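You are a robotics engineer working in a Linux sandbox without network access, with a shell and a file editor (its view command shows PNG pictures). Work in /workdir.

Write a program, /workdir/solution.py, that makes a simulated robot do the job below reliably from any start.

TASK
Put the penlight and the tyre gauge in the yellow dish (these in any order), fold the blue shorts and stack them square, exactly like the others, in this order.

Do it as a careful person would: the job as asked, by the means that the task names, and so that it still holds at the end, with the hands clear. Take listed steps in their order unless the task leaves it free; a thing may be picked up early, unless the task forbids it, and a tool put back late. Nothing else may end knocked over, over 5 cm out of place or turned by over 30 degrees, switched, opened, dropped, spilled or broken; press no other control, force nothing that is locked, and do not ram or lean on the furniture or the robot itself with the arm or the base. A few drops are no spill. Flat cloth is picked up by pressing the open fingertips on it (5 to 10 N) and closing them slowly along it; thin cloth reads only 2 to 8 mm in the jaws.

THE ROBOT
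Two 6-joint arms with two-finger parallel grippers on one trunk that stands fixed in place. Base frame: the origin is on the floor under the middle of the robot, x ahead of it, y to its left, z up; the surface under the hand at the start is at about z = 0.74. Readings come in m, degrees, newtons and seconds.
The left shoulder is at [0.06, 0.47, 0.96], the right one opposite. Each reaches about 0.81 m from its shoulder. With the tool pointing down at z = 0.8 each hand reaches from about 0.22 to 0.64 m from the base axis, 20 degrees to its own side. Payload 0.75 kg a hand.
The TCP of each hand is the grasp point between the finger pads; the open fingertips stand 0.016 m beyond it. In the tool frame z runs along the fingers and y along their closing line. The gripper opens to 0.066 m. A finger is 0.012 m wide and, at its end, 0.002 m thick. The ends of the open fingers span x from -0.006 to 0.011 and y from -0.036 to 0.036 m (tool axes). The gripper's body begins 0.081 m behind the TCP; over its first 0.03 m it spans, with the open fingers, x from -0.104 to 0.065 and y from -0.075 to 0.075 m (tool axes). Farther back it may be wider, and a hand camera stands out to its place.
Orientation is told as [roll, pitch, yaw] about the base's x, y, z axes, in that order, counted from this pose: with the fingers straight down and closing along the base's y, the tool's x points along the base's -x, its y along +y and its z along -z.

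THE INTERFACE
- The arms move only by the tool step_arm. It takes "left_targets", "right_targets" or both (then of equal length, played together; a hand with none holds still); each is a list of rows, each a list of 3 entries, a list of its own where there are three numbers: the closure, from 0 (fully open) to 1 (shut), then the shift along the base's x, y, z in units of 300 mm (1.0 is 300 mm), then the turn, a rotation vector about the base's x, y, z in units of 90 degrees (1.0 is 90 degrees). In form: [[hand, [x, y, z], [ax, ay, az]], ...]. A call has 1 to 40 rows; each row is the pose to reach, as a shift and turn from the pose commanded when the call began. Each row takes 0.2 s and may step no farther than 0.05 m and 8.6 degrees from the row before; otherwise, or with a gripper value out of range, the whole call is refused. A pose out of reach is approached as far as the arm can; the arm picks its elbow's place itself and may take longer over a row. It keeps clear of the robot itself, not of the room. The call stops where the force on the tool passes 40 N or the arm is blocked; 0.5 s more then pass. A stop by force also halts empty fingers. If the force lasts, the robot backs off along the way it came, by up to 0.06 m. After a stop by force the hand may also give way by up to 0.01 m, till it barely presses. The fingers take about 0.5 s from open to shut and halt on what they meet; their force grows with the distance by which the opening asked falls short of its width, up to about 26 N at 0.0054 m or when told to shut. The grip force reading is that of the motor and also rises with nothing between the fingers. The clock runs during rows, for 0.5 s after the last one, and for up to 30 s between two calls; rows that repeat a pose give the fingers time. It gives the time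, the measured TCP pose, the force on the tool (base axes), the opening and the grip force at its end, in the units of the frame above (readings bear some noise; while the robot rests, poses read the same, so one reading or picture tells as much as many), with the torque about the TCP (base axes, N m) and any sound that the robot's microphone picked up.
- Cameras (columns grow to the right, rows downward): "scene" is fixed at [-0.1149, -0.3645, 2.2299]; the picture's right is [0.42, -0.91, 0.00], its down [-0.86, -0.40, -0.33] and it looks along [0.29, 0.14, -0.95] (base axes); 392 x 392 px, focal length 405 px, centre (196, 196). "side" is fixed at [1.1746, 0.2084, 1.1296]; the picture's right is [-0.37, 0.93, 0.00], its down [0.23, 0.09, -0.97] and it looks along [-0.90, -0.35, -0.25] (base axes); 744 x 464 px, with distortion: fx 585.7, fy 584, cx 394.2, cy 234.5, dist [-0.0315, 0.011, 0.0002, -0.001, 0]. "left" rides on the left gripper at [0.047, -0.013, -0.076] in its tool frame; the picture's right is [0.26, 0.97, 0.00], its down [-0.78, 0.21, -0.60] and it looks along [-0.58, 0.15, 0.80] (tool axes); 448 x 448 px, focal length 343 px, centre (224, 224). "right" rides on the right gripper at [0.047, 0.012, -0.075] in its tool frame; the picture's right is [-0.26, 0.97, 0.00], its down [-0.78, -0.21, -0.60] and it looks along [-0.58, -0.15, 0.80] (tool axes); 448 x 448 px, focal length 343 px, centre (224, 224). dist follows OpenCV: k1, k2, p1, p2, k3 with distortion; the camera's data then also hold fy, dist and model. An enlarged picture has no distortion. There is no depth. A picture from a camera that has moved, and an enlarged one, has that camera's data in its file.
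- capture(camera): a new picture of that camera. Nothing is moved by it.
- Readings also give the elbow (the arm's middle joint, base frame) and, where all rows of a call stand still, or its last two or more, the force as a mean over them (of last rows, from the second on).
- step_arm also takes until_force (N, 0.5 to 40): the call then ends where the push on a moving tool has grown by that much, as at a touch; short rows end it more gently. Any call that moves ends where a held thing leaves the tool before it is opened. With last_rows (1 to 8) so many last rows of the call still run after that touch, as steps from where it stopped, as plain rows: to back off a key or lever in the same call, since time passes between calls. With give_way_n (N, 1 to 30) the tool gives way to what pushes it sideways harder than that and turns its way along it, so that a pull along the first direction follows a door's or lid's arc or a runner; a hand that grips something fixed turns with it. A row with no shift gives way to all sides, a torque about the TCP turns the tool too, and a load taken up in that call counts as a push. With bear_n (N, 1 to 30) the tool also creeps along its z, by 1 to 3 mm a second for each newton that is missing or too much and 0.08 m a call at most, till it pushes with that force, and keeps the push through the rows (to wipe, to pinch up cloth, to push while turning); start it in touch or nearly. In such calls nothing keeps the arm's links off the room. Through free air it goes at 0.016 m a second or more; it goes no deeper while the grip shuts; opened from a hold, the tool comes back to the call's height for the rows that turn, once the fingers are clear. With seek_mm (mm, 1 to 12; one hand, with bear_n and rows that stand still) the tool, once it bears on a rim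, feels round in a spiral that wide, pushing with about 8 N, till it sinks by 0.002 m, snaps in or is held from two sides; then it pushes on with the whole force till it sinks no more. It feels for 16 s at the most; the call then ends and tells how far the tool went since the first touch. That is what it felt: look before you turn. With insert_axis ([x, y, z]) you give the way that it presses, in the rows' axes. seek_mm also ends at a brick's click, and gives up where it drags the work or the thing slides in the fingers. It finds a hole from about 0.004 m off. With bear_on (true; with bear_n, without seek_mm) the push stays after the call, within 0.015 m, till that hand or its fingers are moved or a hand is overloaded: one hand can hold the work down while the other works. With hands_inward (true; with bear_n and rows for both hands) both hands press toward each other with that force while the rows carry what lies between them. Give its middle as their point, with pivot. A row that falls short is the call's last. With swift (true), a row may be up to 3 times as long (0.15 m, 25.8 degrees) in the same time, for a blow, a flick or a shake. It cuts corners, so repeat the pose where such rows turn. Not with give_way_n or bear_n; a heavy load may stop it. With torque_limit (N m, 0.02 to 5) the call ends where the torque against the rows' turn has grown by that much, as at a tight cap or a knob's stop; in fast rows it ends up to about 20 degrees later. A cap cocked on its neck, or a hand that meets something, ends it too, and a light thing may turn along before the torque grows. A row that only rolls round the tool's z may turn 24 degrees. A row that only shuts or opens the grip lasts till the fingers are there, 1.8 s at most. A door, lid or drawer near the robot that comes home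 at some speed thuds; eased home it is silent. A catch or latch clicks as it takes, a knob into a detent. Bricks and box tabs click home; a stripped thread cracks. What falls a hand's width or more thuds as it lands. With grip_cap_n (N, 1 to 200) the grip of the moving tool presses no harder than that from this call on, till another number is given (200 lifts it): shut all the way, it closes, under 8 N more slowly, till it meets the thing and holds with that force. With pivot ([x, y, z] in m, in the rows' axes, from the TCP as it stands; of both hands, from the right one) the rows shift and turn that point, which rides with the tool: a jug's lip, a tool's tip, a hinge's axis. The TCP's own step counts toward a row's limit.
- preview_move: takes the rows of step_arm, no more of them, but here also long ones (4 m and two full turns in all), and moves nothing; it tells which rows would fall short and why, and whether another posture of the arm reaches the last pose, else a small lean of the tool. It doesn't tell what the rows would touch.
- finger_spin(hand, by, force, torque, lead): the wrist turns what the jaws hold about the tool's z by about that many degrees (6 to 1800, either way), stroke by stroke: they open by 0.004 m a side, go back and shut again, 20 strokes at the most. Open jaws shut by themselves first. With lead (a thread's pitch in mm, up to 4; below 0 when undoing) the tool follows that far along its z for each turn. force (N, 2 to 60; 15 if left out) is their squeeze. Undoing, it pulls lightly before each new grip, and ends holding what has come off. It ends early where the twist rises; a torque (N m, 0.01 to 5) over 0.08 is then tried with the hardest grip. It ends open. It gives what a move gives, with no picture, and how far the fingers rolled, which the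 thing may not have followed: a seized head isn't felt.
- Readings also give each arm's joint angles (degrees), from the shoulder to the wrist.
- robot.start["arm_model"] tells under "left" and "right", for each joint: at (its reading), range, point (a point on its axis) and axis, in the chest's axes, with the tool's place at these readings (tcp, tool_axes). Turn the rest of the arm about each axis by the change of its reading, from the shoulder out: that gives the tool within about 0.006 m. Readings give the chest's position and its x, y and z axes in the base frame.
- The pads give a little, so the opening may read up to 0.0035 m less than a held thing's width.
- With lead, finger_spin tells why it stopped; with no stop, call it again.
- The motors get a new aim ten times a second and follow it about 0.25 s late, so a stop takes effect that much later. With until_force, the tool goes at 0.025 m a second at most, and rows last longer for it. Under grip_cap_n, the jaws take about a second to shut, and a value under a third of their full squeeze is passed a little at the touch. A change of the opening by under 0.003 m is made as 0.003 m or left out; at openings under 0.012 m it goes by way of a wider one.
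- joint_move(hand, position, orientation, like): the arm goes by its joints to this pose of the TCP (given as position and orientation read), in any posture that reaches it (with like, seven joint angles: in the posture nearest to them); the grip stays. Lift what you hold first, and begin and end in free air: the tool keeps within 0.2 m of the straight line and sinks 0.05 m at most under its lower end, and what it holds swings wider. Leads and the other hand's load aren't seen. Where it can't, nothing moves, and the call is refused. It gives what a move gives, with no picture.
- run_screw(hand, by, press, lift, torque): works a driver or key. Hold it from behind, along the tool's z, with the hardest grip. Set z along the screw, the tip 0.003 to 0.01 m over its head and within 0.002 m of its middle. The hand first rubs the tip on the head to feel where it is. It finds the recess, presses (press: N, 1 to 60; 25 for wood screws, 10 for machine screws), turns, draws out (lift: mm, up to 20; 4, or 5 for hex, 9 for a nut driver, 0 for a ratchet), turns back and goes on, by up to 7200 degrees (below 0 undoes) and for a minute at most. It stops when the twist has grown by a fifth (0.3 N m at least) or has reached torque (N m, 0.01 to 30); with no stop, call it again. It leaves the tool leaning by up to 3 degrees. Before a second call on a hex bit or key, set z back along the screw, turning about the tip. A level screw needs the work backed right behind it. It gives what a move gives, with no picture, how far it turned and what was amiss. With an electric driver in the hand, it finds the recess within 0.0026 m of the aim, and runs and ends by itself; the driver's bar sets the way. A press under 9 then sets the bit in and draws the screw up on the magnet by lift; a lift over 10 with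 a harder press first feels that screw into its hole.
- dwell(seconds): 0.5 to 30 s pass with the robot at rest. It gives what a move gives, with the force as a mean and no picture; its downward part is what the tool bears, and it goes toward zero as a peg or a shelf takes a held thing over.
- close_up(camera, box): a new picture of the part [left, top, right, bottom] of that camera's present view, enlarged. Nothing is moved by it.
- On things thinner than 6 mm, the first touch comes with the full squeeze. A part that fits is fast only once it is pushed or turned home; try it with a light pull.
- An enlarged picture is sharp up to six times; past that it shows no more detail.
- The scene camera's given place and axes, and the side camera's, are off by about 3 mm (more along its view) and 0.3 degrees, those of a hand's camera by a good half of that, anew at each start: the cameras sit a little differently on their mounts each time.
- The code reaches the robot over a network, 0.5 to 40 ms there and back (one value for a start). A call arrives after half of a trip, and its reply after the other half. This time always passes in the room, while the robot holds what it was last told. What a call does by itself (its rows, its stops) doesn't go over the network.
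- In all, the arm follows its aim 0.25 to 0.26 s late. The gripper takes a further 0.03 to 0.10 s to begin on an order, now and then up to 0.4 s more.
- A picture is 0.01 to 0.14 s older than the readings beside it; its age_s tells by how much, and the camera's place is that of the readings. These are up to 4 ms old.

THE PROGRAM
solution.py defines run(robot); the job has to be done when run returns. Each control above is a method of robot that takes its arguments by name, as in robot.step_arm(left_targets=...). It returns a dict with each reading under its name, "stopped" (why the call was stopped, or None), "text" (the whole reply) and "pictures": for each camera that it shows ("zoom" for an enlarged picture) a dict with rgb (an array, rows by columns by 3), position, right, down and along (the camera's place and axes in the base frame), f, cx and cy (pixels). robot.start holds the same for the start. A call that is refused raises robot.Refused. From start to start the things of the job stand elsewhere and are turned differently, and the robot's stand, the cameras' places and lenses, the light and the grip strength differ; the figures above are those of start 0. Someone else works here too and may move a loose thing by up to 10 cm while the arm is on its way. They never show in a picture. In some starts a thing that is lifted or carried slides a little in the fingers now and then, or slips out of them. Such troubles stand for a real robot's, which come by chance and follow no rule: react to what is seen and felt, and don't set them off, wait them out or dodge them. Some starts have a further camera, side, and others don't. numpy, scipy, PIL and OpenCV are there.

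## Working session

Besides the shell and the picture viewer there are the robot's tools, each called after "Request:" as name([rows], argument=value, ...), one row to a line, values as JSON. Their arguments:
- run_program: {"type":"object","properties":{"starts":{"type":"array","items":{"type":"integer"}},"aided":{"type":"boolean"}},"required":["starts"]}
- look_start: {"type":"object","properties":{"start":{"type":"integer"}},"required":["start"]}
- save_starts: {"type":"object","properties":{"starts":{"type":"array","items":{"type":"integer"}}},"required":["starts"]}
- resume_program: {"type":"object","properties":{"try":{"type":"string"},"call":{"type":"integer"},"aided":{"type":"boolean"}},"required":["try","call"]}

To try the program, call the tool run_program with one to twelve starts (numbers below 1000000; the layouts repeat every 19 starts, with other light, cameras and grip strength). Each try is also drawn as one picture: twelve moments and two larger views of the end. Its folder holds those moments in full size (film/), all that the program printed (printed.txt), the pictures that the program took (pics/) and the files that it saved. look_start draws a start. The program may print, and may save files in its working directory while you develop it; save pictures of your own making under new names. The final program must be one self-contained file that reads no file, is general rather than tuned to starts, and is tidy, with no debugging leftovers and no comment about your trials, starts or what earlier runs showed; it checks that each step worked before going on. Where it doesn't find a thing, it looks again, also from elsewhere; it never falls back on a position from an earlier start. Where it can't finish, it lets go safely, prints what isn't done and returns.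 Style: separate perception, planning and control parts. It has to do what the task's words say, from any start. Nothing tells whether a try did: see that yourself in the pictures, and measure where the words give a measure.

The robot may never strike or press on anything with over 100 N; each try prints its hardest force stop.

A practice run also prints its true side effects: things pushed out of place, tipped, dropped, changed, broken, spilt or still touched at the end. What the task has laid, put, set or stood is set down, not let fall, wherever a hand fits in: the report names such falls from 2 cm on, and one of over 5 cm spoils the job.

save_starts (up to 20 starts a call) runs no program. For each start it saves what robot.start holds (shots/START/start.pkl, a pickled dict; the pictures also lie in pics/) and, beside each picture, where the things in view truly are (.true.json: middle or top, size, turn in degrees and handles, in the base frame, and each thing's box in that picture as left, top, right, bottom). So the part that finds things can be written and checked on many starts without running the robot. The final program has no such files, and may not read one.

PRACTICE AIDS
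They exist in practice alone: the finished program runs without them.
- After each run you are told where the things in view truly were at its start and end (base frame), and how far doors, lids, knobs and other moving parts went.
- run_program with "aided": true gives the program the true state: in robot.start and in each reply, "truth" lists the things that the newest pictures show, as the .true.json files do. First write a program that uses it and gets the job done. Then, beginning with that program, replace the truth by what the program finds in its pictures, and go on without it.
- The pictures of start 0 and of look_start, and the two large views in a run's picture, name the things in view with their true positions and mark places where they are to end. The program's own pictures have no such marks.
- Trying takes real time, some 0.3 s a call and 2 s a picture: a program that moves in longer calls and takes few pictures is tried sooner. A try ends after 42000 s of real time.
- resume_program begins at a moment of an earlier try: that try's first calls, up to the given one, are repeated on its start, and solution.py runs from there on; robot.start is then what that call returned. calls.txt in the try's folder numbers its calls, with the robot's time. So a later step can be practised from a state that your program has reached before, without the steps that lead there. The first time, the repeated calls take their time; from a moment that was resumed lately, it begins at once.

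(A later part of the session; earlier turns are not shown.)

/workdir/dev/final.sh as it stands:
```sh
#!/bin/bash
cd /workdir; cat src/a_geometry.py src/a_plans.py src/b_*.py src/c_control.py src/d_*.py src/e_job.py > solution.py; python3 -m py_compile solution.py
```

```bash
cd /workdir; cat src/e_job.py
```

```text
# ----------------------------------------------------------------------------
# The job as a whole
# ----------------------------------------------------------------------------

class Job:
    """Does the steps in their order, and leaves the pile and the tray where they were."""

    FOLDING_TRIES = 20
    # Seconds of real time after which the folding is not begun anew.
    PATIENCE = 22000.0

    def __init__(self, robot):
        self.began = time.monotonic()
        self.workplace = Workplace(robot)
        self.tidier = Tidier(self.workplace)
        self.spreader = Spreader(self.workplace)
        self.folder = Folder(self.workplace)
        self.tray_home = self.workplace.look_at_tray().frame
        self.pile_home = self.workplace.look_at_pile()
        self.pile_fetched = False
        self.stacked = False

    def steps(self):
        return [
            ("the penlight is not in the dish", lambda: self.tidier.put_in_dish("penlight", "tyre gauge")),
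            ("the tyre gauge is not in the dish", lambda: self.tidier.put_in_dish("tyre gauge", "penlight")),
            ("the shorts are not folded and stacked", self.fold_and_stack),
            ("the pile is not back in its place", self.return_pile),
            ("the tray is not back in its place", self.return_tray),
            ("the dish does not hold both things at the end", self.check_dish),
        ]

    def attempt(self, step):
        """Does a step, and gives the reason if it fails."""
        try:
            step()
        except (Setback, self.workplace.arms.robot.Refused) as failure:
            return str(failure)
        except (ValueError, IndexError):
            return "a picture does not show what it should"
        return None

    def fold_and_stack(self):
        workplace = self.workplace
        self.tidier.slide_tray(tray_aside(workplace.table, workplace.look_at_tray()))
        dish = workplace.look_for("dish")
        aside, stacking = pile_aside(workplace.table, workplace.look_at_pile(), dish), stacking_place(workplace.table, dish)
        self.tidier.slide_pile(aside, 0.03)
        for tries_left in reversed(range(self.FOLDING_TRIES)):
            reason = self.attempt(self.fold) or self.attempt(lambda: self.stack(stacking))
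            if reason is None:
                return
            last = not tries_left or time.monotonic() - self.began > self.PATIENCE
            if self.pile_fetched and not (last and self.stacked):
                self.make_room(aside)
            if last:
                self.spreader.put_down()
                raise Setback(reason)
            print(f"Folding anew: {reason}.")

    def fold(self):
        self.spreader.take_waistband()
        self.folder.halve(self.folder.lay_flat())
        self.folder.fold_across()

    def stack(self, stacking):
        """Brings the pile to where both hands reach over it, and lays the folded shorts on it."""
        folder = self.folder
        pack, hold = folder.set_aside(stacking)
        self.pile_fetched = True
        self.workplace.look_at_pile()
        self.tidier.slide_pile(stacking, 0.02)
        folder.lay_on_pile(pack, hold)
        self.stacked = True
        folder.check_stack()

    def make_room(self, aside):
        """Parts the shorts from the pile, and moves the pile out of their way again."""
        if self.workplace.loose_corner is None:
            self.spreader.take_off_pile()
        else:
            self.workplace.hands.leave_lying()
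        self.stacked = False
        self.workplace.look_at_pile()
        self.tidier.slide_pile(aside, 0.03)
        self.pile_fetched = False

    def return_pile(self):
        self.workplace.look_at_pile()
        if self.stacked:
            self.tidier.push_stack(self.pile_home)
        else:
            self.tidier.slide_pile(self.pile_home, 0.025)

    def return_tray(self):
        if not self.stacked and not touches(self.workplace.tray, self.workplace.find_shorts(), 0.0):
            raise Setback("the shorts lie in its way")
        self.tidier.slide_tray(self.tray_home)

    def check_dish(self):
        self.tidier.put_in_dish("penlight", "tyre gauge")
        self.tidier.put_in_dish("tyre gauge", "penlight")

    def clear_hands(self):
        """Sets down whatever is still held, and takes the hands away."""
        arms, hands = self.workplace.arms, self.workplace.hands
        for hand in HANDS:
            if arms.aim[hand].closure > 0.94:
                if arms.opening(hand) > EMPTY:
                    point = hands.fingertips(hand)
                    arms.shift({hand: (self.workplace.ground(point) + 0.02 - point[2]) * UP}, step=0.03)
                hands.let_go(hand, 0.02)
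        arms.park()


def run(robot):
    try:
        job = Job(robot)
    except (Setback, robot.Refused) as failure:
        print(f"Nothing is done: {failure}.")
        return
    for shortcoming, step in job.steps():
        reason = job.attempt(step)
        job.attempt(job.clear_hands)
        if reason:
            print(f"Not done: {shortcoming} ({reason}).")
```

```bash
cd /workdir; cp -r src dev/src_042; dev/final.sh; python3 - <<'E'
import ast,re,collections
s=open('solution.py').read()
t=ast.parse(s)
defs=[]
for n in ast.walk(t):
    if isinstance(n,(ast.FunctionDef,ast.ClassDef)): defs.append((n.name,n.lineno))
for n in t.body+[m for c in t.body if isinstance(c,ast.ClassDef) for m in c.body]:
    if isinstance(n,ast.Assign):
        for g in n.targets:
            for x in ast.walk(g):
                if isinstance(x,ast.Name): defs.append((x.id,n.lineno))
    if isinstance(n,ast.AnnAssign): defs.append((n.target.id,n.lineno))
    if isinstance(n,(ast.Import,ast.ImportFrom)):
        for a in n.names: defs.append((a.asname or a.name,n.lineno))
use=collections.Counter()
for n in ast.walk(t):
    if isinstance(n,ast.Name) and isinstance(n.ctx,ast.Load): use[n.id]+=1
    if isinstance(n,ast.Attribute) and isinstance(n.ctx,ast.Load): use[n.attr]+=1
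print('unused',[(d,l) for d,l in defs if not use[d] and not d.startswith('__')])
st={n.attr for n in ast.walk(t) if isinstance(n,ast.Attribute) and isinstance(n.ctx,ast.Store)}
print('attrs stored never read',[a for a in st if not use[a]])
for f in ast.walk(t):
    if isinstance(f,ast.FunctionDef):
        loads={n.id for n in ast.walk(f) if isinstance(n,ast.Name) and isinstance(n.ctx,ast.Load)}
        stores={n.id for n in ast.walk(f) if isinstance(n,ast.Name) and isinstance(n.ctx,ast.Store)}|{a.arg for a in f.args.args}
        u=[x for x in stores-loads if x not in('_','self','cls')]
        if u: print(f.name,f.lineno,u)
print('long',max(len(l) for l in s.splitlines()),sum(len(l)>140 for l in s.splitlines()))
E
grep -n -i -E "trial|start [0-9]|earlier run|debug|log\(|open\(|truth" solution.py; grep -n "#" solution.py | grep -v -- '-----' | head -100
```

```text
unused [('run', 2395)]
attrs stored never read []
long 135 0
13:# Geometry
27:# Folded shorts, from the corner where both folds meet; the waistband lies ahead and the legs' ends to the right.
32:# Shorts halved lengthwise, from the waist end of the fold.
143:# Planning: poses that the arms can take
149:# Balls (x, y, z, radius in the tool frame) that enclose a gripper.
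327:# Planning: places for the rigid things
406:# Planning: the cloth's way
410:# How far to the left the shorts' centre line lies while they are spread out.
412:# The line along which the shorts are trailed by their legs.
493:# The length and width of a pack, while a hand still holds its fold, that comes out like the pile's pieces.
521:# An inward lay so short that little slides over the pile's far edge.
528:    # The left edge draws in towards the left hand, and on a far pile the legs' ends swing out to the right.
534:# Planning: the pile's way
537:# The pile slides like a body of this radius of gyration when it is pressed on top, and when it is pushed by a side.
606:# The rectangle that the folded shorts have to fill, in the pile's frame.
611:# Places on the pile's sides, each with the heading that leads into the pile.
687:# Perception
707:# Corners of a wedge that encloses a finger, from its inner face in the tool frame.
1082:        # Legs that touch meet where the bare table reaches farthest in between them.
1138:# Control
1524:# The job: finding things, and the rigid ones
1790:# The job: the shorts
1888:    # The first corner
1932:    # From corner to corner
2022:    # Out of the way
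2060:    # Folding lengthwise
2147:            # The lower layer lags behind, so the upper one is set back onto it.
2185:    # Folding across
2195:        # Farther out the left fingers have to lean back, so that their pads grip behind their tips.
2245:    # Stacking
2281:# The job as a whole
2288:    # Seconds of real time after which the folding is not begun anew.
```

```bash
cd /workdir; cat src/d_tshorts.py | head -260
```

```text
# ----------------------------------------------------------------------------
# The job: the shorts
# ----------------------------------------------------------------------------

WIDE_HOLD = {"left": -20, "right": 20}
TWO_LAYERS = 0.00315


class Spreader:
    """Gets the shorts from a heap, or from a fold gone wrong, to a hold on both ends of their waistband."""

    def __init__(self, workplace):
        self.workplace = workplace
        self.arms, self.hands, self.cameras = workplace.arms, workplace.hands, workplace.cameras
        self.front = workplace.table.front

    def take_waistband(self):
        """Hands the shorts on by their farthest corners till they trail from both legs, and then takes the waistband."""
        hands = self.hands
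        for _ in range(6):
            self.take_first_corner()
            newest = self.take_lowest_corner()
            by_legs, corner = self.draw_out()
            if corner:
                aside = TRAIL.local(corner.point)[1]
                newest = newest if aside * SIDE[newest] > 0.1 else OTHER[newest]
                hands.release([newest])
                self.pinch_tip(newest, corner)
                by_legs, _ = self.draw_out()
            if by_legs and self.take_waist_ends(self.draw_in()):
                return
            if hands.both_hold():
                self.hand_over(newest)
        raise Setback("the waistband is not found")

    def gather(self):
        """Leaves the cloth in one hand at most, and tells which."""
        arms, hands = self.arms, self.hands
        holding = list(filter(hands.holds_cloth, HANDS))
        if len(holding) == 2:
            self.hand_over("left")
        for hand in HANDS:
            if hand not in holding and not arms.is_parked(hand):
                hands.release([hand])
        arms.park()
        return holding[0] if holding else None

    def hand_over(self, keeper):
        """Lets the cloth hang from one hand, and frees the other where the cloth has little way to swing."""
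        other, span, x = OTHER[keeper], self.hands.span(), self.front + 0.09
        self.arms.carry({**reaching(keeper, (x, 0.09 * SIDE[keeper], TABLE + 0.6), 80),
                         **reaching(other, (x, (0.2 * span + 0.04) * SIDE[other], TABLE + 0.6 - 0.65 * span), 0)})
        self.arms.set_closure([other], closure_for(0.045), hold=2)
        self.arms.park([other])

    def take_anywhere(self, hand, point, ground):
        point = at(point, ground + 0.007)
        self.hands.hover({hand: Pinch(point, 0.0, 0.045, 90)}, height=0.08)
        if not self.hands.snatch(hand, point):
            raise Setback("the shorts are not caught")

    def pick_up(self):
        """Takes the loose shorts near their edge with the hand that reaches them better, and tells which."""
        view, cloth = self.workplace.look_at_shorts(self.workplace.find_shorts(), 0.4)
        points = view.points[view.grown(cloth, -0.025) & (view.points[..., 0] > self.front)]
        points = [point for point in points[::20] if not beside_wall(self.workplace.tray, point, 0.04)]
        hand, point = min(itertools.product(HANDS, points),
                          key=lambda choice: abs(distance(choice[1], SHOULDER[choice[0]]) - 0.45))
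        self.take_anywhere(hand, point, TABLE)
        return hand

    def raise_clear(self, hand):
        """Lifts the cloth straight up from where the hand holds it, and on till it hangs free."""
        arms = self.arms
        start = arms.position(hand)
        arms.carry({hand: (at(start, max(start[2], TABLE + 0.36)), yaw_of(arms.aim[hand].axes))})
        self.hands.tighten([hand])
        arms.carry(reaching(hand, (0.5, (0.25 if hand == "left" else -0.1), TABLE + 0.65), 60))

    def correction(self, hand, corner, say=0.5):
        """The say that a hovering hand's own camera has in where a corner lies."""
        seen = tip_near(self.cameras.hand_view(hand, corner, 0.07, TABLE + 0.01), corner)
        return say * at(seen.point - corner, 0) if seen else np.zeros(3)

    def pinch_tip(self, hand, tip):
        """Pinches a corner, after each miss a little deeper, or else takes the hand away."""
        for inset, say in ((0.017, 0.5), (0.021, 1.0), (0.03, 0.7)):
            point = at(tip.point + inset * tip.inward, TABLE + 0.004)
            if beside_wall(self.workplace.tray, point):
                break
            try:
                self.hands.hover({hand: Pinch(point, heading(tip.inward) + 35 * SIDE[hand], 0.045, 40)}, height=0.05)
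            except Setback:
                break
            if self.hands.snatch(hand, point + self.correction(hand, tip.point, say)):
                return
            self.hands.release([hand])
        self.arms.park([hand])

    # The first corner

    def take_first_corner(self):
        """Takes a corner of the shorts with the left hand, if it is known where one lies."""
        corner, self.workplace.loose_corner = self.workplace.loose_corner, None
        if corner is not None:
            self.take_corner_from_table(corner)
        elif not self.gather() and touches(self.workplace.tray, self.workplace.find_shorts(), 0.0):
            any(map(self.take_corner_from_tray, (False, True)))

    def take_corner_from_table(self, expected):
        """Pinches the outermost corner so narrowly that another stays out, should it lie beneath."""
        hands, inset = self.hands, 0.017
        hands.leave_lying()
        for thickest in (0.0046, 0.0046, 0.007):
            view, cloth = self.workplace.look_at_shorts(expected.origin, 0.2, cell=0.0015)
            tip = outermost_tip(cloth_tips(view, cloth, view.seen, 0.016), expected)
            if tip is None or touches(self.workplace.tray, tip.point + inset * tip.inward, 0.035):
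                break
            point = at(tip.point + inset * tip.inward, TABLE + 0.004)
            hands.hover({"left": Pinch(point, expected.angle + 90, 0.02 + inset, 40, (0.0,))}, height=0.05)
            caught = hands.snatch("left", point + self.correction("left", tip.point))
            if caught and self.arms.opening("left") < thickest:
                break
            inset += -0.006 if caught else 0.007
            hands.leave_lying()

    def take_corner_from_tray(self, by_hand):
        tray, z = self.workplace.look_at_tray(), TABLE + 0.012
        view = self.cameras.top_view(tray.frame.origin, 0.2, z, 0.0012)
        wall = tray.frame.world([(-0.1, tray.width / 2), (0, tray.width / 2)])
        if by_hand or not view.sample(view.framed, wall).all():
            view = self.workplace.view_by_hand(wall.mean(axis=0), 0.15, z)
        tips = cloth_tips(view, largest_patch(view.coloured("blue")), view.seen, 0.014)
        if not tips:
            return False
        corner = max(tips, key=lambda tip: tray.frame.local(tip.point) @ (-0.35, 1)).point
        inset = 0.026 * unit(tray.frame.world((0.02, 0.01)) - corner)
        self.hands.hover({"left": Pinch(at(corner + inset, z - 0.005), tray.frame.angle + 90, 0.045, 10)}, height=0.05)
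        seen = tip_near(self.cameras.hand_view("left", corner, 0.07, z), corner)
        if seen and not self.hands.snatch("left", at(seen.point + inset, z - 0.005)):
            self.hands.release(["left"])
        return self.hands.holds_cloth("left")

    # From corner to corner

    def take_lowest_corner(self):
        """Lets the shorts hang from one hand, tries to take their lowest corner with the other, and names that one."""
        holder = self.gather() or self.pick_up()
        if self.arms.position(holder)[2] < TABLE + 0.5:
            self.raise_clear(holder)
        tail = self.draw_out_tail(holder)
        if tail:
            self.pinch_tip(OTHER[holder], tail)
        else:
            self.put_down()
        return OTHER[holder]

    def spreads_wide(self):
        """Lifts both pinches, and tells whether the cloth lets them part wider than the shorts are long."""
        frame = Frame(np.array([self.front + 0.12, 0.0]), 0.0)
        self.arms.carry(*two_handed(frame, self.hands.span() / 2, [(0, 0.42)], WIDE_HOLD))
        self.hands.tighten(HANDS)
        return self.hands.stretch(0.6) > 0.55 and self.hands.both_hold()

    def brush(self, holder, x, height, twist):
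        """Sweeps the hanging shorts sideways over the table, and gives the end that trails or None."""
        side = SIDE[holder]
        start = -side * leftmost_reach(x, 0.585 if height > 0.5 else 0.63)
        self.arms.carry(reaching(holder, (x, start, TABLE + height + 0.18), 100, twist), hold=4)
        self.arms.carry(reaching(holder, (x, 0.3 * side, TABLE + height), 70, twist), step=0.035)
        view = self.cameras.top_view((x, 0.03 * side), 0.23, TABLE + 0.005, 0.0015)
        beneath = self.workplace.on_table(view) & (np.abs(view.points[..., 0] - x) < 0.13)
        return farthest_tip(view, self.workplace.beside_pile(view) & beneath, (0.0, -side))

    def draw_out_tail(self, holder):
        """Brushes the shorts ever lower till their lowest corner trails, and anew while that is folded under; gives it or None."""
        x, height, twists = max(0.36, self.workplace.table.near + 0.1), 0.55, [0, 45, -45, 0]
        while height > 0.1 and self.hands.holds_cloth(holder):
            tail = self.brush(holder, x, height, twists[0])
            if tail and tail.point[0] < self.front:
                x = min(x + 0.07, 0.51)
            elif tail and SIDE[holder] * tail.point[1] < 0.12 and distance(tail.point, SHOULDER[OTHER[holder]]) < 0.685:
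                twists.pop(0)
                if tail.sharpness > 0.655 or not twists:
                    return tail
                continue
            height -= 0.08
        return None

    def trail(self, stations, ground, line=TRAIL):
        self.hands.lay(two_handed(line, TRAIL_HALF_SPAN, stations, WIDE_HOLD, ground))

    def look_at_trail(self):
        return self.workplace.look_at_shorts(TRAIL.world((0.5, 0.02)), 0.38, cell=0.0015)

    def draw_out(self):
        """Draws the shorts away from the robot by two far corners; tells whether these are the legs', or else what trails."""
        if not (self.hands.both_hold() and self.spreads_wide()):
            return False, None
        self.trail(drawing_out(self.workplace.table), TABLE + 0.02)
        view, cloth = self.look_at_trail()
        if trails_broadly(view, cloth):
            return True, None
        if view.points[cloth][:, 0].min() < self.front + 0.01:
            self.trail([(TRAIL_END, 0.22), (TRAIL_END, 0.04)], TABLE + 0.02)
            view, cloth = self.look_at_trail()
        return False, trailing_corner(view, cloth, self.front)

    def draw_in(self):
        """Draws the shorts towards the robot by their legs, lets go and gives the waistband's ends or None."""
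        self.trail(drawing_in(self.workplace.table), TABLE, trail_past(self.workplace.tray))
        hold = self.hands.fingertips("left")
        self.hands.release(HANDS)
        ends = waistband_ends(*self.look_at_trail())
        if ends is None:
            self.workplace.loose_corner = Frame(hold[:2] + (0, 0.02), -90.0)
        return ends

    def take_waist_ends(self, ends):
        """Pinches the waistband across both side seams and lifts it; tells whether it hangs taut between the hands."""
        if ends is None or beside_wall(self.workplace.tray, ends["left"], 0.02):
            return False
        hands, angle = self.hands, frame_between(ends).angle
        inward = {hand: -SIDE[hand] * left_of(direction(angle)) for hand in HANDS}
        points = {hand: at(ends[hand] + 0.006 * inward[hand] - 0.02 * direction(angle), TABLE + 0.004) for hand in HANDS}
        hands.hover({hand: Pinch(points[hand], angle + 90, 0.04, 10) for hand in HANDS}, height=0.05)
        points = {hand: points[hand] + self.correction(hand, ends[hand]) for hand in HANDS}
        if not hands.pinch(points, 0.002, {hand: 0.008 * inward[hand] for hand in HANDS}) and not hands.both_hold():
            return False
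        self.arms.carry({hand: ((0.46, 0.15 * SIDE[hand], TABLE + 0.56), WIDE_HOLD[hand]) for hand in HANDS})
        hands.tighten(HANDS)
        return 0.3 < hands.stretch(0.395) < 0.385 and hands.both_hold()

    # Out of the way

    def take_off_pile(self):
        """Moves the shorts from the pile's top, or from near it, to the left, and keeps hold of them."""
        if self.gather() == "right":
            self.put_down()
        if not self.hands.holds_cloth("left"):
            try:
                self.take_anywhere("left", self.workplace.find_shorts(), TABLE)
            except Setback:
                self.take_anywhere("left", self.workplace.pile.world((0.09, -0.07)), PILE_TOP)
        self.raise_clear("left")
        self.arms.carry(*(reaching("left", (self.front + 0.16, y, TABLE + height), lean)
                          for y, height, lean in ((0.22, 0.6, 60), (0.3, 0.05, 0))))

    def put_down(self):
        """Lays what is held in the middle of the table, well away from its edge."""
        hand = self.gather()
        if hand:
            self.raise_clear(hand)
            if self.arms.carry(*(reaching(hand, (self.front + ahead, y * SIDE[hand], TABLE + height), lean)
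                                 for ahead, y, height, lean in ((0.14, 0.05, 0.6, 80), (0.24, 0.12, 0.05, 0)))):
                self.hands.release([hand])
```

```bash
cd /workdir; cat src/d_tshorts.py | sed -n 260,500p
```

```text
class Folder:
    """Lays the shorts out from their waistband, folds them twice and stacks them."""

    def __init__(self, workplace):
        self.workplace = workplace
        self.arms, self.hands, self.cameras = workplace.arms, workplace.hands, workplace.cameras
        self.near, self.front = workplace.table.near, workplace.table.front
        self.trim = first_trim(workplace.table)

    def note_corner(self, frame, point, way):
        """Remembers where an end of the waistband lies and which way it runs, in case the folding has to begin anew."""
        self.workplace.loose_corner = Frame(frame.world(point), frame.angle + way)

    # Folding lengthwise

    def look_at_hems(self):
        view, cloth = self.workplace.look_at_shorts((self.front + 0.2, FOLDING_LINE), z=TABLE + 0.005)
        return view, cloth, inner_hem_corners(view, cloth, Frame(np.array([self.front + 0.05, FOLDING_LINE]), 180.0))

    def lay_flat(self):
        """Draws the shorts out on the table till their legs end side by side; gives the frame between the waistband's ends."""
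        frame, half = Frame(np.array([0.0, FOLDING_LINE]), 0.0), self.hands.span() / 2
        edge, room = self.near + 0.01, room_ahead(frame, half, FAR_REACH - 0.015)
        for again in range(3):
            if again:
                self.arms.carry(*two_handed(frame, half, [(0.55, LENGTH + 0.1)], WIDE_HOLD))
            self.hands.lay(two_handed(frame, half, outward_lay(edge, room), WIDE_HOLD))
            corners = self.look_at_hems()[2]
            if corners is None or corners[:, 0].mean() > 0.42 + 0.01 * again:
                edge -= 0.015
            elif corners[:, 0].min() < self.near + 0.008:
                edge += 0.015
            elif np.ptp(corners[:, 0]) < 0.035 + 0.01 * again:
                waist = frame_between(self.hands.holds())
                self.hands.release(HANDS)
                self.note_corner(waist, (-0.015, half), -90)
                return waist
        raise Setback("the shorts do not lie flat")

    def hover_at_hems(self, corners, leg):
        """Brings the right hand over the legs' inner corners, closing along their hems as far as its reach allows."""
        point = hem_pinch(corners, leg, DOWN)
        skew = np.clip(np.degrees(np.arctan2(corners[0, 0] - corners[1, 0], 0.06)), -15, 15)
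        line = max(90 + skew, np.interp(distance(point, SHOULDER["right"]), (0.605, 0.685, 0.72), (60, 105, 125)))
        self.hands.hover({"right": Pinch(point, line + 8 * abs(leg), FULL_OPENING, 10)}, 90, 0.06)

    def refind_hems(self, corners, play):
        """Holds the right hand far enough behind the legs' inner corners to see them, and gives them as seen."""
        middle = corners.mean(axis=0)
        place = self.hands.tool_place("right", at(middle + (0.018, 0), TABLE + 0.058))
        room = body_corners(place, self.arms.aim["right"].axes)[:, 0].min() - PLATFORM_EDGE
        self.arms.move({"right": Goal(place - (min(room, 0.035), 0, 0), closure=0.0)})
        return refind_hem_corners(self.cameras.hand_view("right", middle, 0.12, TABLE + 0.005), corners, play)

    def take_hems(self, corners):
        """Pinches the inner corners of both legs together, first closing the gap between them."""
        arms, hands = self.arms, self.hands
        misses, side, former_gap, levelled_for = 0, 1, np.inf, None
        self.hover_at_hems(corners, 0)
        for attempt in range(11):
            corners = self.refind_hems(corners, 0.035 if attempt else 0.06)
            gap = corners[1, 1] - corners[0, 1]
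            if gap > former_gap - 0.005:
                side, levelled_for = -side, None
            leg = side if gap > 0.05 else 0
            level = leg != levelled_for or not hands.reaches("right", hem_pinch(corners, leg, DOWN))
            if level:
                self.hover_at_hems(corners, leg)
            point, former_gap, levelled_for = hem_pinch(corners, leg, arms.axes("right")), gap, leg
            if gap > (0.022 if attempt < 5 or attempt % 2 else 0.045):
                corners = self.close_gap(corners, point, leg, level)
            elif hands.pinch({"right": point}, TWO_LAYERS, lift=0.04, level=level):
                return
            else:
                hands.put_back({"right": point}, {"right": closure_for(0.05)})
                misses, former_gap, levelled_for = misses + 1, np.inf, None
                if misses == 4:
                    break
        raise Setback("the legs' ends are not caught")

    def close_gap(self, corners, point, leg, level):
        """Draws the left leg's end (1), the right one's (-1) or both (0) to the middle; tells where they should be now."""
        arms, hands = self.arms, self.hands
        opening = max(FULL_OPENING + 0.008 - np.ptp(corners[:, 1]), 0.025)
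        hands.press({"right": point}, level=level)
        arms.set_closure(["right"], closure_for(opening))
        arms.settle({"right": hands.tool_place("right", point) + 0.04 * UP}, 0.02)
        return corners + np.outer((min(1 - leg, 1), max(-1 - leg, -1)), (0, (FULL_OPENING - opening) / 2))

    def take_waist_middle(self, edge, angle, pleat):
        """Pinches both layers in the waistband's middle, and lifts a pleat out of the shorts."""
        arms, hands, ahead = self.arms, self.hands, direction(angle)
        point = at(edge - max(0.035, 1.25 * (distance(edge, SHOULDER["left"]) - 0.7)) * ahead, TABLE + 0.004)
        hands.hover({"left": Pinch(point, angle + 90, 0.045, 20)}, 90, height=0.06)
        for again in range(5):
            if hands.pinch({"left": point}, TWO_LAYERS, level=not again):
                hands.tighten(["left"])
                arms.carry({"left": (point + min(0.04 + 0.9 * pleat, 0.15) * UP, yaw_of(arms.aim["left"].axes))}, step=0.03)
                if arms.opening("left") > TWO_LAYERS:
                    return
            # The lower layer lags behind, so the upper one is set back onto it.
            point -= at(0.016 * ahead, 0)
            hands.put_back({"left": point}, {"left": closure_for(0.045)})
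        raise Setback("the waistband's middle is not caught")

    def join_legs(self):
        """Drags the left leg's end up to the right one's, and gives the last look at them."""
        view, cloth, corners = self.look_at_hems()
        if corners is None:
            raise Setback("the shorts do not lie flat")
        for widest in (0.04, 0.045):
            if corners[1, 1] - corners[0, 1] > widest:
                start, shift = leg_drag(corners)
                self.hands.drag("left", [start, start + at(shift, 0)])
                view, cloth, seen = self.look_at_hems()
                corners = np.array([corners[0], corners[1] + shift]) if seen is None else seen
        return view, cloth, corners

    def take_centre_line(self, waist):
        view, cloth, corners = self.join_legs()
        edge = edge_point(view, cloth, waist, (-0.08, 0), 0, 0.12)
        self.take_waist_middle(edge, waist.angle, max(LENGTH - 0.02 - distance(edge, corners.mean(axis=0)), 0.0))
        self.take_hems(corners)

    def halve(self, waist):
        """Lifts the flat shorts by their centre line and lays them down doubled, across the table."""
        arms, hands = self.arms, self.hands
        self.take_centre_line(waist)
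        self.workplace.loose_corner = None
        yaws = {hand: wrapped(yaw_of(arms.aim[hand].axes) + 90) for hand in HANDS}
        lay = strip_place(self.workplace.table)
        arms.carry(*(two_handed(Frame(np.array([x, FOLDING_LINE - 0.02]), angle), half, [(0, height)], yaws)[0]
                     for x, angle, half, height in ((0.43, -70, 0.16, 0.27), (0.45, -35, 0.18, 0.33), (0.5, 0, 0.19, 0.37))))
        half = hands.stretch(0.45) / 2
        hands.lay(two_handed(lay, half, inward_lay(0.285, min(0.455, room_ahead(lay, half, 0.745))), yaws))
        hands.release(HANDS)
        self.note_corner(lay, (0.17, half + 0.013), 180)

    # Folding across

    def take_cross_fold(self):
        """Pinches all layers of the halved shorts at both ends of the second fold."""
        view, cloth = self.workplace.look_at_shorts((self.front + 0.13, 0.0))
        strip, misfit = measure_strip(view, cloth)
        if misfit > 0.0085:
            raise Setback("the shorts are not halved neatly")
        along, slant = cross_fold({along: strip_edge(view, cloth, strip, along, 1) for along in (0.36, 0.4, 0.44)}, self.trim)
        points = {}
        # Farther out the left fingers have to lean back, so that their pads grip behind their tips.
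        for hand, inset in (("left", np.interp(strip.origin[0], (0.28, 0.36), (0.026, 0.032))), ("right", 0.043)):
            across = strip_edge(view, cloth, strip, along, -SIDE[hand]) + SIDE[hand] * inset
            points[hand] = at(strip.world((along + slant * (across - 0.135), across)), TABLE + 0.007)
        line = frame_between(points).angle
        self.hands.hover({hand: Pinch(points[hand], line, FULL_OPENING, 0) for hand in HANDS}, -90, height=0.05)
        deeper = {hand: -0.012 * SIDE[hand] * left_of(direction(line)) for hand in HANDS}
        if not self.hands.pinch(points, 0.004, deeper, lift=0.06, force=18.0, tug=True):
            raise Setback("the cross fold is not caught")

    def held_line(self):
        """The frame between the hands, half their distance, and their yaws in that frame."""
        frame = frame_between(self.hands.holds())
        return frame, self.hands.span() / 2, {hand: yaw_of(self.arms.aim[hand].axes) - frame.angle for hand in HANDS}

    def fold_across(self):
        """Lifts the halved shorts by the cross fold and lays them down doubled, without letting go."""
        self.take_cross_fold()
        self.workplace.loose_corner = None
        held, half, yaws = self.held_line()
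        self.arms.carry(*(two_handed(Frame(held.origin + (ahead, 0), angle), half, [(0, height)], yaws)[0]
                          for ahead, angle, height in ((0, 90, 0.2), (0.015, 75, 0.31), (0.045, 45, 0.33), (0.09, 0, 0.34))))
        half = self.hands.stretch(0.26) / 2
        lay = Frame(np.array([max(self.near + 0.02, 0.3), 0.01]), 0.0)
        self.hands.lay(two_handed(lay, half, inward_lay(0.265, min(0.435, room_ahead(lay, half, 0.745))), yaws))

    def set_aside(self, stacking):
        """Slides the folded shorts to the left, where the left hand keeps its hold, and checks them."""
        _, half, yaws = self.held_line()
        aside = waiting_place(self.workplace.table, stacking, half)
        self.arms.carry(*two_handed(aside, half, [(0, self.arms.aim["right"].position[2] - TABLE), (0, 0.03)], yaws), step=0.03)
        hold = self.hands.fingertips("right")
        self.hands.release(["right"])
        self.note_corner(aside, (0.225, -0.058), 90)
        return self.check_pack(aside, hold)

    def check_pack(self, aside, hold):
        """The rectangle round the folded shorts, and where the right hand can take them again."""
        view, cloth = self.workplace.look_at_shorts(aside.world((0.1, 0)), 0.26, TABLE + 0.015, 0.0015)
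        arm = (view.warmth() < 0.4 * self.workplace.warmth) & ~view.coloured("blue")
        hidden = view.grown(view.grown(arm | ~self.workplace.on_table(view), -0.004), 0.006)
        pack, misfit = measure_pack(view, cloth, hidden, aside.angle)
        square = waistband_shortfall(view, cloth, pack) < 0.028
        if square and misfit < 0.014:
            self.trim = next_trim(self.trim, pack)
        if not (square and misfit < 0.012 and 0.255 < pack.length < 0.292 and 0.292 < pack.width < 0.33):
            raise Setback("the shorts are not folded neatly")
        edge = edge_point(view, cloth, pack.frame, pack.frame.local(hold) + (0.03, 0), 180)
        return pack, edge + 0.016 * direction(pack.frame.angle)

    # Stacking

    def lift_pack(self, pack, hold):
        """Takes the folded shorts again with the right hand and lifts them; gives the hands' goals and yaws."""
        hands, ahead, point = self.hands, direction(pack.frame.angle), at(hold, TABLE + 0.008)
        goals = laying_goals(self.workplace.pile, pack, {"left": hands.fingertips("left"), "right": hold + 0.01 * ahead})
        hands.hover({"right": Pinch(point, pack.frame.angle, 0.056, 35)}, height=0.05)
        if not hands.pinch({"right": point}, 0.0042, {"right": 0.005 * ahead}):
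            raise Setback("the folded shorts are not caught")
        self.workplace.loose_corner = None
        held, half, yaws = self.held_line()
        self.arms.carry(*two_handed(held, half, [(0.02, 0.1), (0.05, 0.25), (0.05, 0.34)], yaws))
        self.arms.carry(*two_handed(frame_between(goals), half, [(0.15, 0.37)], yaws))
        return goals, yaws

    def lay_on_pile(self, pack, hold):
        """Lays the folded shorts on the pile, far edge first."""
        hands = self.hands
        goals, yaws = self.lift_pack(pack, hold)
        angle, half = frame_between(goals).angle, hands.stretch(0.26) / 2 - 0.002
        lay = Frame(Frame(goals["left"], angle).world((0, -half)), angle)
        room = room_ahead(lay, half, 0.745)
        places = two_handed(lay, half, [(min(ahead, room), height) for ahead, height in PILE_LAY], yaws, PILE_TOP + 0.006)
        hands.lay(places)
        self.arms.settle({hand: place[0] for hand, place in places[-1].items()}, 0.005)
        hands.release(HANDS)

    def check_stack(self):
        self.arms.park()
        pile = self.workplace.pile
        view = self.cameras.top_view(pile.world(PILE_MIDDLE), 0.27, PILE_TOP + 0.006, 0.0015)
        if measure_overhang(view, pile, STACK).max() > 0.0145:
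            raise Setback("the shorts do not lie square on the pile")
```

```bash
cd /workdir; sed -i 's/PATIENCE = 22000.0/PATIENCE = 10000.0/' src/e_job.py; dev/final.sh; grep -n PATIENCE solution.py; head -12 solution.py; wc -l solution.py; md5sum solution.py; cp solution.py dev/final_042.py
```

```text
2289:    PATIENCE = 10000.0
2332:            last = not tries_left or time.monotonic() - self.began > self.PATIENCE
"""Puts the penlight and the tyre gauge in the dish, then folds the shorts onto their pile."""
import itertools
import re
import time
from collections import namedtuple

import cv2
import numpy as np
from scipy import ndimage, optimize
from scipy.spatial.transform import Rotation

# ----------------------------------------------------------------------------
2405 solution.py
5e3978eb160a8a863662bed49e0e0987  solution.py
```

Request:
run_program(starts=[315,316,317,318,319,320,321,322,323,324,325,326])

```text
start 315: the program ran to its end; ended at 733 s after 443 calls; force stops 1, the hardest at 54 N; side effects: none; picture: runs/042_start315/film.png
truly, at the start (base frame, m): penlight middle [0.296, 0.329, 0.751], turned 124.0 degrees; yellow dish inside top [0.27, -0.57, 0.744], turned -90.0 degrees; tyre gauge middle [0.268, 0.089, 0.749], turned -159.0 degrees; blue shorts middle [0.495, 0.303, 0.777], its own corners (two of the hem, then the upper outer ends) [[0.477, 0.26, 0.745], [0.607, 0.248, 0.745], [0.622, 0.352, 0.75], [0.48, 0.4, 0.746]], the middle of its top edge [0.573, 0.311, 0.745], 18% lying open; grey laundry tray middle [0.516, 0.306, 0.762], turned -9.0 degrees
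truly, at the end (base frame, m): penlight middle [0.253, -0.558, 0.755], turned 82.0 degrees; yellow dish inside top [0.268, -0.571, 0.744], turned -91.0 degrees; tyre gauge middle [0.286, -0.57, 0.753], turned 100.0 degrees; blue shorts middle [0.488, -0.506, 0.783], its own corners (two of the hem, then the upper outer ends) [[0.533, -0.656, 0.774], [0.49, -0.677, 0.774], [0.614, -0.6, 0.783], [0.617, -0.586, 0.782]], the middle of its top edge [0.672, -0.435, 0.787], 31% lying open; yellow dish middle [0.268, -0.571, 0.752], turned -91.0 degrees

start 316: the program ran to its end; ended at 819 s after 519 calls; force stops 0; side effects: none; picture: runs/042_start316/film.png
truly, at the start (base frame, m): penlight middle [0.297, 0.483, 0.751], turned 156.0 degrees; yellow dish inside top [0.32, -0.47, 0.744], turned -90.0 degrees; tyre gauge middle [0.33, 0.408, 0.749], turned -32.0 degrees; blue shorts middle [0.556, 0.4, 0.777], its own corners (two of the hem, then the upper outer ends) [[0.535, 0.359, 0.745], [0.663, 0.337, 0.745], [0.687, 0.438, 0.75], [0.549, 0.498, 0.746]], the middle of its top edge [0.634, 0.402, 0.745], 18% lying open; yellow dish middle [0.32, -0.47, 0.752], turned -90.0 degrees; folded blue shorts middle [0.596, -0.401, 0.764], turned -84.0 degrees; folded blue shorts middle [0.59, -0.399, 0.748], turned -86.0 degrees; grey laundry tray middle [0.577, 0.402, 0.762], turned -14.0 degrees
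truly, at the end (base frame, m): penlight middle [0.301, -0.455, 0.755], turned 85.0 degrees; yellow dish inside top [0.32, -0.47, 0.744], turned -90.0 degrees; tyre gauge middle [0.333, -0.47, 0.753], turned -91.0 degrees; blue shorts middle [0.571, -0.388, 0.782], its own corners (two of the hem, then the upper outer ends) [[0.681, -0.505, 0.78], [0.659, -0.53, 0.776], [0.714, -0.42, 0.814], [0.712, -0.437, 0.781]], the middle of its top edge [0.714, -0.263, 0.782], 30% lying open; yellow dish middle [0.32, -0.47, 0.752], turned -90.0 degrees
Folding anew: the shorts are not folded neatly.

start 317: the program ran to its end; ended at 1553 s after 931 calls; force stops 0; side effects: none; picture: runs/042_start317/film.png
truly, at the start (base frame, m): penlight middle [0.425, 0.517, 0.751], turned -106.0 degrees; yellow dish inside top [0.42, -0.37, 0.744], turned -90.0 degrees; tyre gauge middle [0.37, 0.393, 0.749], turned 66.0 degrees; blue shorts middle [0.624, 0.47, 0.777], its own corners (two of the hem, then the upper outer ends) [[0.609, 0.426, 0.745], [0.74, 0.422, 0.745], [0.748, 0.526, 0.75], [0.603, 0.566, 0.746]], the middle of its top edge [0.701, 0.483, 0.745], 18% lying open; grey laundry tray middle [0.645, 0.475, 0.762], turned -6.0 degrees
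truly, at the end (base frame, m): penlight middle [0.4, -0.377, 0.755], turned -88.0 degrees; yellow dish inside top [0.42, -0.37, 0.744], turned -90.0 degrees; tyre gauge middle [0.434, -0.361, 0.753], turned 91.0 degrees; blue shorts middle [0.578, 0.079, 0.773], its own corners (two of the hem, then the upper outer ends) [[0.619, 0.101, 0.742], [0.567, 0.029, 0.741], [0.725, 0.066, 0.747], [0.572, 0.115, 0.742]], the middle of its top edge [0.571, 0.159, 0.741], 16% lying open
Folding anew: the waistband is not found.
Folding anew: the shorts are not folded neatly.
Folding anew: the shorts are not halved neatly.
Not done: the shorts are not folded and stacked (the shorts are not folded neatly).
Not done: the tray is not back in its place (the shorts lie in its way).

start 318: the program ran to its end; ended at 502 s after 337 calls; force stops 0; side effects: none; picture: runs/042_start318/film.png
truly, at the start (base frame, m): penlight middle [0.311, 0.447, 0.751], turned -97.0 degrees; yellow dish inside top [0.32, -0.57, 0.744], turned -90.0 degrees; tyre gauge middle [0.282, 0.133, 0.749], turned 89.0 degrees; blue shorts middle [0.481, 0.196, 0.777], its own corners (two of the hem, then the upper outer ends) [[0.486, 0.149, 0.745], [0.606, 0.201, 0.745], [0.57, 0.299, 0.75], [0.422, 0.274, 0.746]], the middle of its top edge [0.546, 0.24, 0.745], 18% lying open; grey laundry tray middle [0.498, 0.209, 0.762], turned 19.0 degrees
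truly, at the end (base frame, m): penlight middle [0.303, -0.571, 0.755], turned -89.0 degrees; yellow dish inside top [0.32, -0.57, 0.744], turned -90.0 degrees; tyre gauge middle [0.336, -0.553, 0.753], turned 92.0 degrees; blue shorts middle [0.53, -0.497, 0.783], its own corners (two of the hem, then the upper outer ends) [[0.603, -0.66, 0.776], [0.548, -0.651, 0.784], [0.671, -0.54, 0.805], [0.662, -0.537, 0.777]], the middle of its top edge [0.672, -0.374, 0.783], 30% lying open; yellow dish middle [0.32, -0.57, 0.752], turned -90.0 degrees
Not done: the tray is not back in its place (the tray is not to be seen).

start 319: the program ran to its end; ended at 1021 s after 636 calls; force stops 0; side effects: none; picture: runs/042_start319/film.png
truly, at the start (base frame, m): penlight middle [0.379, 0.395, 0.751], turned -77.0 degrees; yellow dish inside top [0.37, -0.42, 0.744], turned -90.0 degrees; tyre gauge middle [0.548, 0.2, 0.749], turned -18.0 degrees; blue shorts middle [0.594, 0.459, 0.777], its own corners (two of the hem, then the upper outer ends) [[0.583, 0.414, 0.745], [0.714, 0.424, 0.745], [0.711, 0.529, 0.75], [0.563, 0.553, 0.746]], the middle of its top edge [0.669, 0.481, 0.745], 18% lying open; grey laundry tray middle [0.614, 0.466, 0.762], turned 1.0 degrees
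truly, at the end (base frame, m): penlight middle [0.35, -0.422, 0.755], turned -94.0 degrees; yellow dish inside top [0.367, -0.419, 0.744], turned -87.0 degrees; tyre gauge middle [0.381, -0.413, 0.753], turned -96.0 degrees; blue shorts middle [0.647, -0.402, 0.784], its own corners (two of the hem, then the upper outer ends) [[0.76, -0.524, 0.783], [0.744, -0.528, 0.798], [0.799, -0.394, 0.779], [0.799, -0.431, 0.787]], the middle of its top edge [0.759, -0.259, 0.792], 29% lying open
Folding anew: the shorts do not lie square on the pile.

start 320: the program ran to its end; ended at 593 s after 400 calls; force stops 0; side effects: none; picture: runs/042_start320/film.png
truly, at the start (base frame, m): penlight middle [0.319, 0.287, 0.751], turned 78.0 degrees; yellow dish inside top [0.32, -0.47, 0.744], turned -90.0 degrees; tyre gauge middle [0.319, 0.458, 0.749], turned 155.0 degrees; blue shorts middle [0.55, 0.32, 0.777], its own corners (two of the hem, then the upper outer ends) [[0.558, 0.274, 0.745], [0.674, 0.333, 0.745], [0.632, 0.429, 0.75], [0.486, 0.394, 0.746]], the middle of its top edge [0.612, 0.368, 0.745], 18% lying open; grey laundry tray middle [0.567, 0.334, 0.762], turned 23.0 degrees
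truly, at the end (base frame, m): penlight middle [0.302, -0.461, 0.755], turned 92.0 degrees; yellow dish inside top [0.32, -0.47, 0.744], turned -90.0 degrees; tyre gauge middle [0.336, -0.46, 0.753], turned 86.0 degrees; blue shorts middle [0.524, -0.514, 0.782], its own corners (two of the hem, then the upper outer ends) [[0.609, -0.667, 0.782], [0.581, -0.659, 0.774], [0.672, -0.55, 0.803], [0.671, -0.544, 0.781]], the middle of its top edge [0.663, -0.386, 0.785], 30% lying open; yellow dish middle [0.32, -0.47, 0.752], turned -90.0 degrees

start 321: the program ran to its end; ended at 522 s after 346 calls; force stops 0; side effects: none; picture: runs/042_start321/film.png
truly, at the start (base frame, m): penlight middle [0.332, 0.387, 0.751], turned -26.0 degrees; yellow dish inside top [0.32, -0.57, 0.744], turned -90.0 degrees; tyre gauge middle [0.339, 0.176, 0.749], turned -144.0 degrees; blue shorts middle [0.539, 0.219, 0.777], its own corners (two of the hem, then the upper outer ends) [[0.53, 0.173, 0.745], [0.66, 0.187, 0.745], [0.655, 0.292, 0.75], [0.506, 0.311, 0.746]], the middle of its top edge [0.614, 0.242, 0.745], 18% lying open; grey laundry tray middle [0.56, 0.226, 0.762], turned 2.0 degrees
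truly, at the end (base frame, m): penlight middle [0.303, -0.583, 0.755], turned -81.0 degrees; yellow dish inside top [0.321, -0.57, 0.744], turned -90.0 degrees; tyre gauge middle [0.338, -0.566, 0.753], turned 92.0 degrees; blue shorts middle [0.575, -0.46, 0.783], its own corners (two of the hem, then the upper outer ends) [[0.604, -0.636, 0.788], [0.592, -0.623, 0.774], [0.702, -0.544, 0.801], [0.711, -0.5, 0.793]], the middle of its top edge [0.731, -0.373, 0.783], 30% lying open; yellow dish middle [0.321, -0.57, 0.752], turned -90.0 degrees

start 322: the program ran to its end; ended at 1348 s after 811 calls; force stops 4, the hardest at 52 N; side effects: none; picture: runs/042_start322/film.png
truly, at the start (base frame, m): penlight middle [0.245, 0.14, 0.751], turned 156.0 degrees; yellow dish inside top [0.27, -0.62, 0.744], turned -90.0 degrees; tyre gauge middle [0.244, 0.372, 0.749], turned 61.0 degrees; blue shorts middle [0.448, 0.265, 0.777], its own corners (two of the hem, then the upper outer ends) [[0.432, 0.221, 0.745], [0.563, 0.217, 0.745], [0.572, 0.321, 0.75], [0.427, 0.361, 0.746]], the middle of its top edge [0.525, 0.278, 0.745], 18% lying open; grey laundry tray middle [0.469, 0.269, 0.762], turned -6.0 degrees
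truly, at the end (base frame, m): penlight middle [0.29, -0.618, 0.755], turned 92.0 degrees; yellow dish inside top [0.27, -0.62, 0.744], turned -90.0 degrees; tyre gauge middle [0.258, -0.619, 0.753], turned 92.0 degrees; blue shorts middle [0.6, -0.612, 0.782], its own corners (two of the hem, then the upper outer ends) [[0.604, -0.783, 0.792], [0.594, -0.779, 0.781], [0.717, -0.716, 0.781], [0.736, -0.684, 0.783]], the middle of its top edge [0.783, -0.551, 0.787], 31% lying open; yellow dish middle [0.27, -0.62, 0.752], turned -90.0 degrees
Folding anew: the shorts are not folded neatly.
Folding anew: the shorts do not lie square on the pile.

start 323: the program ran to its end; ended at 586 s after 379 calls; force stops 0; side effects: none; picture: runs/042_start323/film.png
truly, at the start (base frame, m): penlight middle [0.282, 0.1, 0.751], turned -90.0 degrees; yellow dish inside top [0.32, -0.67, 0.744], turned -90.0 degrees; tyre gauge middle [0.343, 0.278, 0.749], turned -22.0 degrees; blue shorts middle [0.521, 0.103, 0.777], its own corners (two of the hem, then the upper outer ends) [[0.509, 0.058, 0.745], [0.639, 0.064, 0.745], [0.64, 0.168, 0.75], [0.493, 0.197, 0.746]], the middle of its top edge [0.597, 0.122, 0.745], 18% lying open; grey laundry tray middle [0.542, 0.109, 0.762], turned -1.0 degrees
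truly, at the end (base frame, m): penlight middle [0.308, -0.685, 0.755], turned -79.0 degrees; yellow dish inside top [0.321, -0.67, 0.744], turned -90.0 degrees; tyre gauge middle [0.341, -0.679, 0.753], turned -88.0 degrees; blue shorts middle [0.629, -0.639, 0.782], its own corners (two of the hem, then the upper outer ends) [[0.713, -0.788, 0.777], [0.689, -0.804, 0.787], [0.764, -0.71, 0.802], [0.761, -0.699, 0.782]], the middle of its top edge [0.786, -0.536, 0.777], 31% lying open; yellow dish middle [0.321, -0.67, 0.752], turned -90.0 degrees

start 324: the program ran to its end; ended at 573 s after 375 calls; force stops 0; side effects: none; picture: runs/042_start324/film.png
truly, at the start (base frame, m): penlight middle [0.301, 0.319, 0.751], turned 115.0 degrees; yellow dish inside top [0.27, -0.32, 0.744], turned -90.0 degrees; tyre gauge middle [0.29, 0.574, 0.749], turned 156.0 degrees; blue shorts middle [0.513, 0.505, 0.777], its own corners (two of the hem, then the upper outer ends) [[0.5, 0.46, 0.745], [0.63, 0.462, 0.745], [0.635, 0.566, 0.75], [0.488, 0.6, 0.746]], the middle of its top edge [0.589, 0.521, 0.745], 18% lying open; grey laundry tray middle [0.534, 0.51, 0.762], turned -3.0 degrees; yellow dish middle [0.27, -0.32, 0.752], turned -90.0 degrees; folded blue shorts middle [0.534, -0.274, 0.764], turned -92.0 degrees; folded blue shorts middle [0.525, -0.272, 0.748], turned -95.0 degrees
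truly, at the end (base frame, m): penlight middle [0.257, -0.306, 0.755], turned 81.0 degrees; yellow dish inside top [0.274, -0.319, 0.744], turned -91.0 degrees; tyre gauge middle [0.289, -0.31, 0.753], turned 84.0 degrees; blue shorts middle [0.528, -0.24, 0.782], its own corners (two of the hem, then the upper outer ends) [[0.623, -0.369, 0.786], [0.591, -0.419, 0.787], [0.664, -0.312, 0.781], [0.673, -0.262, 0.778]], the middle of its top edge [0.673, -0.132, 0.783], 32% lying open

start 325: the program ran to its end; ended at 762 s after 512 calls; force stops 5, the hardest at 42 N; side effects: work shorts pile on the floor; work shorts pile on the floor; work shorts pile was pushed out of place; work shorts pile was pushed out of place; work shorts pile was dropped, not set down; picture: runs/042_start325/film.png
truly, at the start (base frame, m): penlight middle [0.461, 0.478, 0.751], turned 80.0 degrees; yellow dish inside top [0.42, -0.37, 0.744], turned -90.0 degrees; tyre gauge middle [0.399, 0.481, 0.749], turned -108.0 degrees; blue shorts middle [0.644, 0.415, 0.777], its own corners (two of the hem, then the upper outer ends) [[0.632, 0.37, 0.745], [0.762, 0.375, 0.745], [0.764, 0.48, 0.75], [0.617, 0.51, 0.746]], the middle of its top edge [0.72, 0.434, 0.745], 18% lying open; grey laundry tray middle [0.665, 0.421, 0.762], turned -2.0 degrees
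truly, at the end (base frame, m): penlight middle [0.396, -0.364, 0.755], turned 87.0 degrees; yellow dish inside top [0.416, -0.38, 0.744], turned -87.0 degrees; tyre gauge middle [0.428, -0.377, 0.753], turned -92.0 degrees; blue shorts middle [0.662, -0.381, 0.75], its own corners (two of the hem, then the upper outer ends) [[0.747, -0.527, 0.75], [0.68, -0.582, 0.744], [0.823, -0.405, 0.757], [0.815, -0.361, 0.741]], the middle of its top edge [0.796, -0.226, 0.75], 34% lying open
Folding anew: the pile does not slide to its place.
Folding anew: the shorts are not where they should be.
Folding anew: the shorts are not to be seen.
Folding anew: the shorts are not to be seen.
Folding anew: the shorts are not to be seen.
Folding anew: the shorts are not to be seen.
Folding anew: the shorts are not to be seen.
Folding anew: the shorts are not to be seen.
Folding anew: the shorts are not to be seen.
Folding anew: the shorts are not to be seen.
Folding anew: the shorts are not to be seen.
Folding anew: the shorts are not to be seen.
Folding anew: the shorts are not to be seen.
Folding anew: the shorts are not to be seen.
Folding anew: the shorts are not to be seen.
Folding anew: the shorts are not to be seen.
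Folding anew: the shorts are not to be seen.
Folding anew: the shorts are not to be seen.
Folding anew: the shorts are not to be seen.
Not done: the shorts are not folded and stacked (the shorts are not to be seen).
Not done: the tray is not back in its place (the shorts are not to be seen).

start 326: the program ran to its end; ended at 621 s after 427 calls; force stops 0; side effects: none; picture: runs/042_start326/film.png
truly, at the start (base frame, m): penlight middle [0.283, 0.304, 0.751], turned 177.0 degrees; yellow dish inside top [0.27, -0.52, 0.744], turned -90.0 degrees; tyre gauge middle [0.39, 0.041, 0.749], turned -26.0 degrees; blue shorts middle [0.49, 0.247, 0.777], its own corners (two of the hem, then the upper outer ends) [[0.488, 0.2, 0.745], [0.614, 0.232, 0.745], [0.594, 0.335, 0.75], [0.444, 0.333, 0.746]], the middle of its top edge [0.561, 0.28, 0.745], 18% lying open; grey laundry tray middle [0.509, 0.257, 0.762], turned 10.0 degrees
truly, at the end (base frame, m): penlight middle [0.253, -0.508, 0.755], turned 68.0 degrees; yellow dish inside top [0.27, -0.52, 0.744], turned -90.0 degrees; tyre gauge middle [0.286, -0.523, 0.753], turned -95.0 degrees; blue shorts middle [0.517, -0.555, 0.782], its own corners (two of the hem, then the upper outer ends) [[0.608, -0.691, 0.787], [0.56, -0.716, 0.79], [0.652, -0.618, 0.797], [0.653, -0.623, 0.781]], the middle of its top edge [0.67, -0.448, 0.784], 30% lying open; yellow dish middle [0.27, -0.52, 0.752], turned -90.0 degrees
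```

```bash
cd /workdir; for s in 315 316 317 318 319 320 321 322 323 324 325 326; do echo $s $(ls runs/042_start$s/pics/*.png | wc -l) $(stat -c %y runs/042_start$s/printed.txt); done; ls runs/042_start325; head -5 runs/042_start325/calls.txt; ls runs/042_start325/pics | tail -20
```

```text
315 96 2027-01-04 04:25:05.966579144 +0000
316 106 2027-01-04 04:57:30.283100384 +0000
317 169 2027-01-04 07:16:10.163451303 +0000
318 82 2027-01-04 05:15:22.387145604 +0000
319 125 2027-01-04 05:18:53.355154502 +0000
320 88 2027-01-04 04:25:23.612767555 +0000
321 80 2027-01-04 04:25:06.480432891 +0000
322 159 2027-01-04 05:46:16.559223809 +0000
323 83 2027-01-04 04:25:22.223992872 +0000
324 87 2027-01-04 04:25:06.241218320 +0000
325 137 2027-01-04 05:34:00.685052873 +0000
326 89 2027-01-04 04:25:04.704730471 +0000
calls.txt
film
film.png
pics
printed.txt
solution.py
1 5.6 s step_arm
2 5.6 s capture
3 5.8 s capture
4 5.8 s capture
5 5.9 s close_up
539_zoom.json
539_zoom.png
548_zoom.json
548_zoom.png
549_scene.json
549_scene.png
551_left.json
551_left.png
553_zoom.json
553_zoom.png
554_zoom.json
554_zoom.png
555_zoom.json
555_zoom.png
556_zoom.json
556_zoom.png
557_zoom.json
557_zoom.png
558_zoom.json
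558_zoom.png
```

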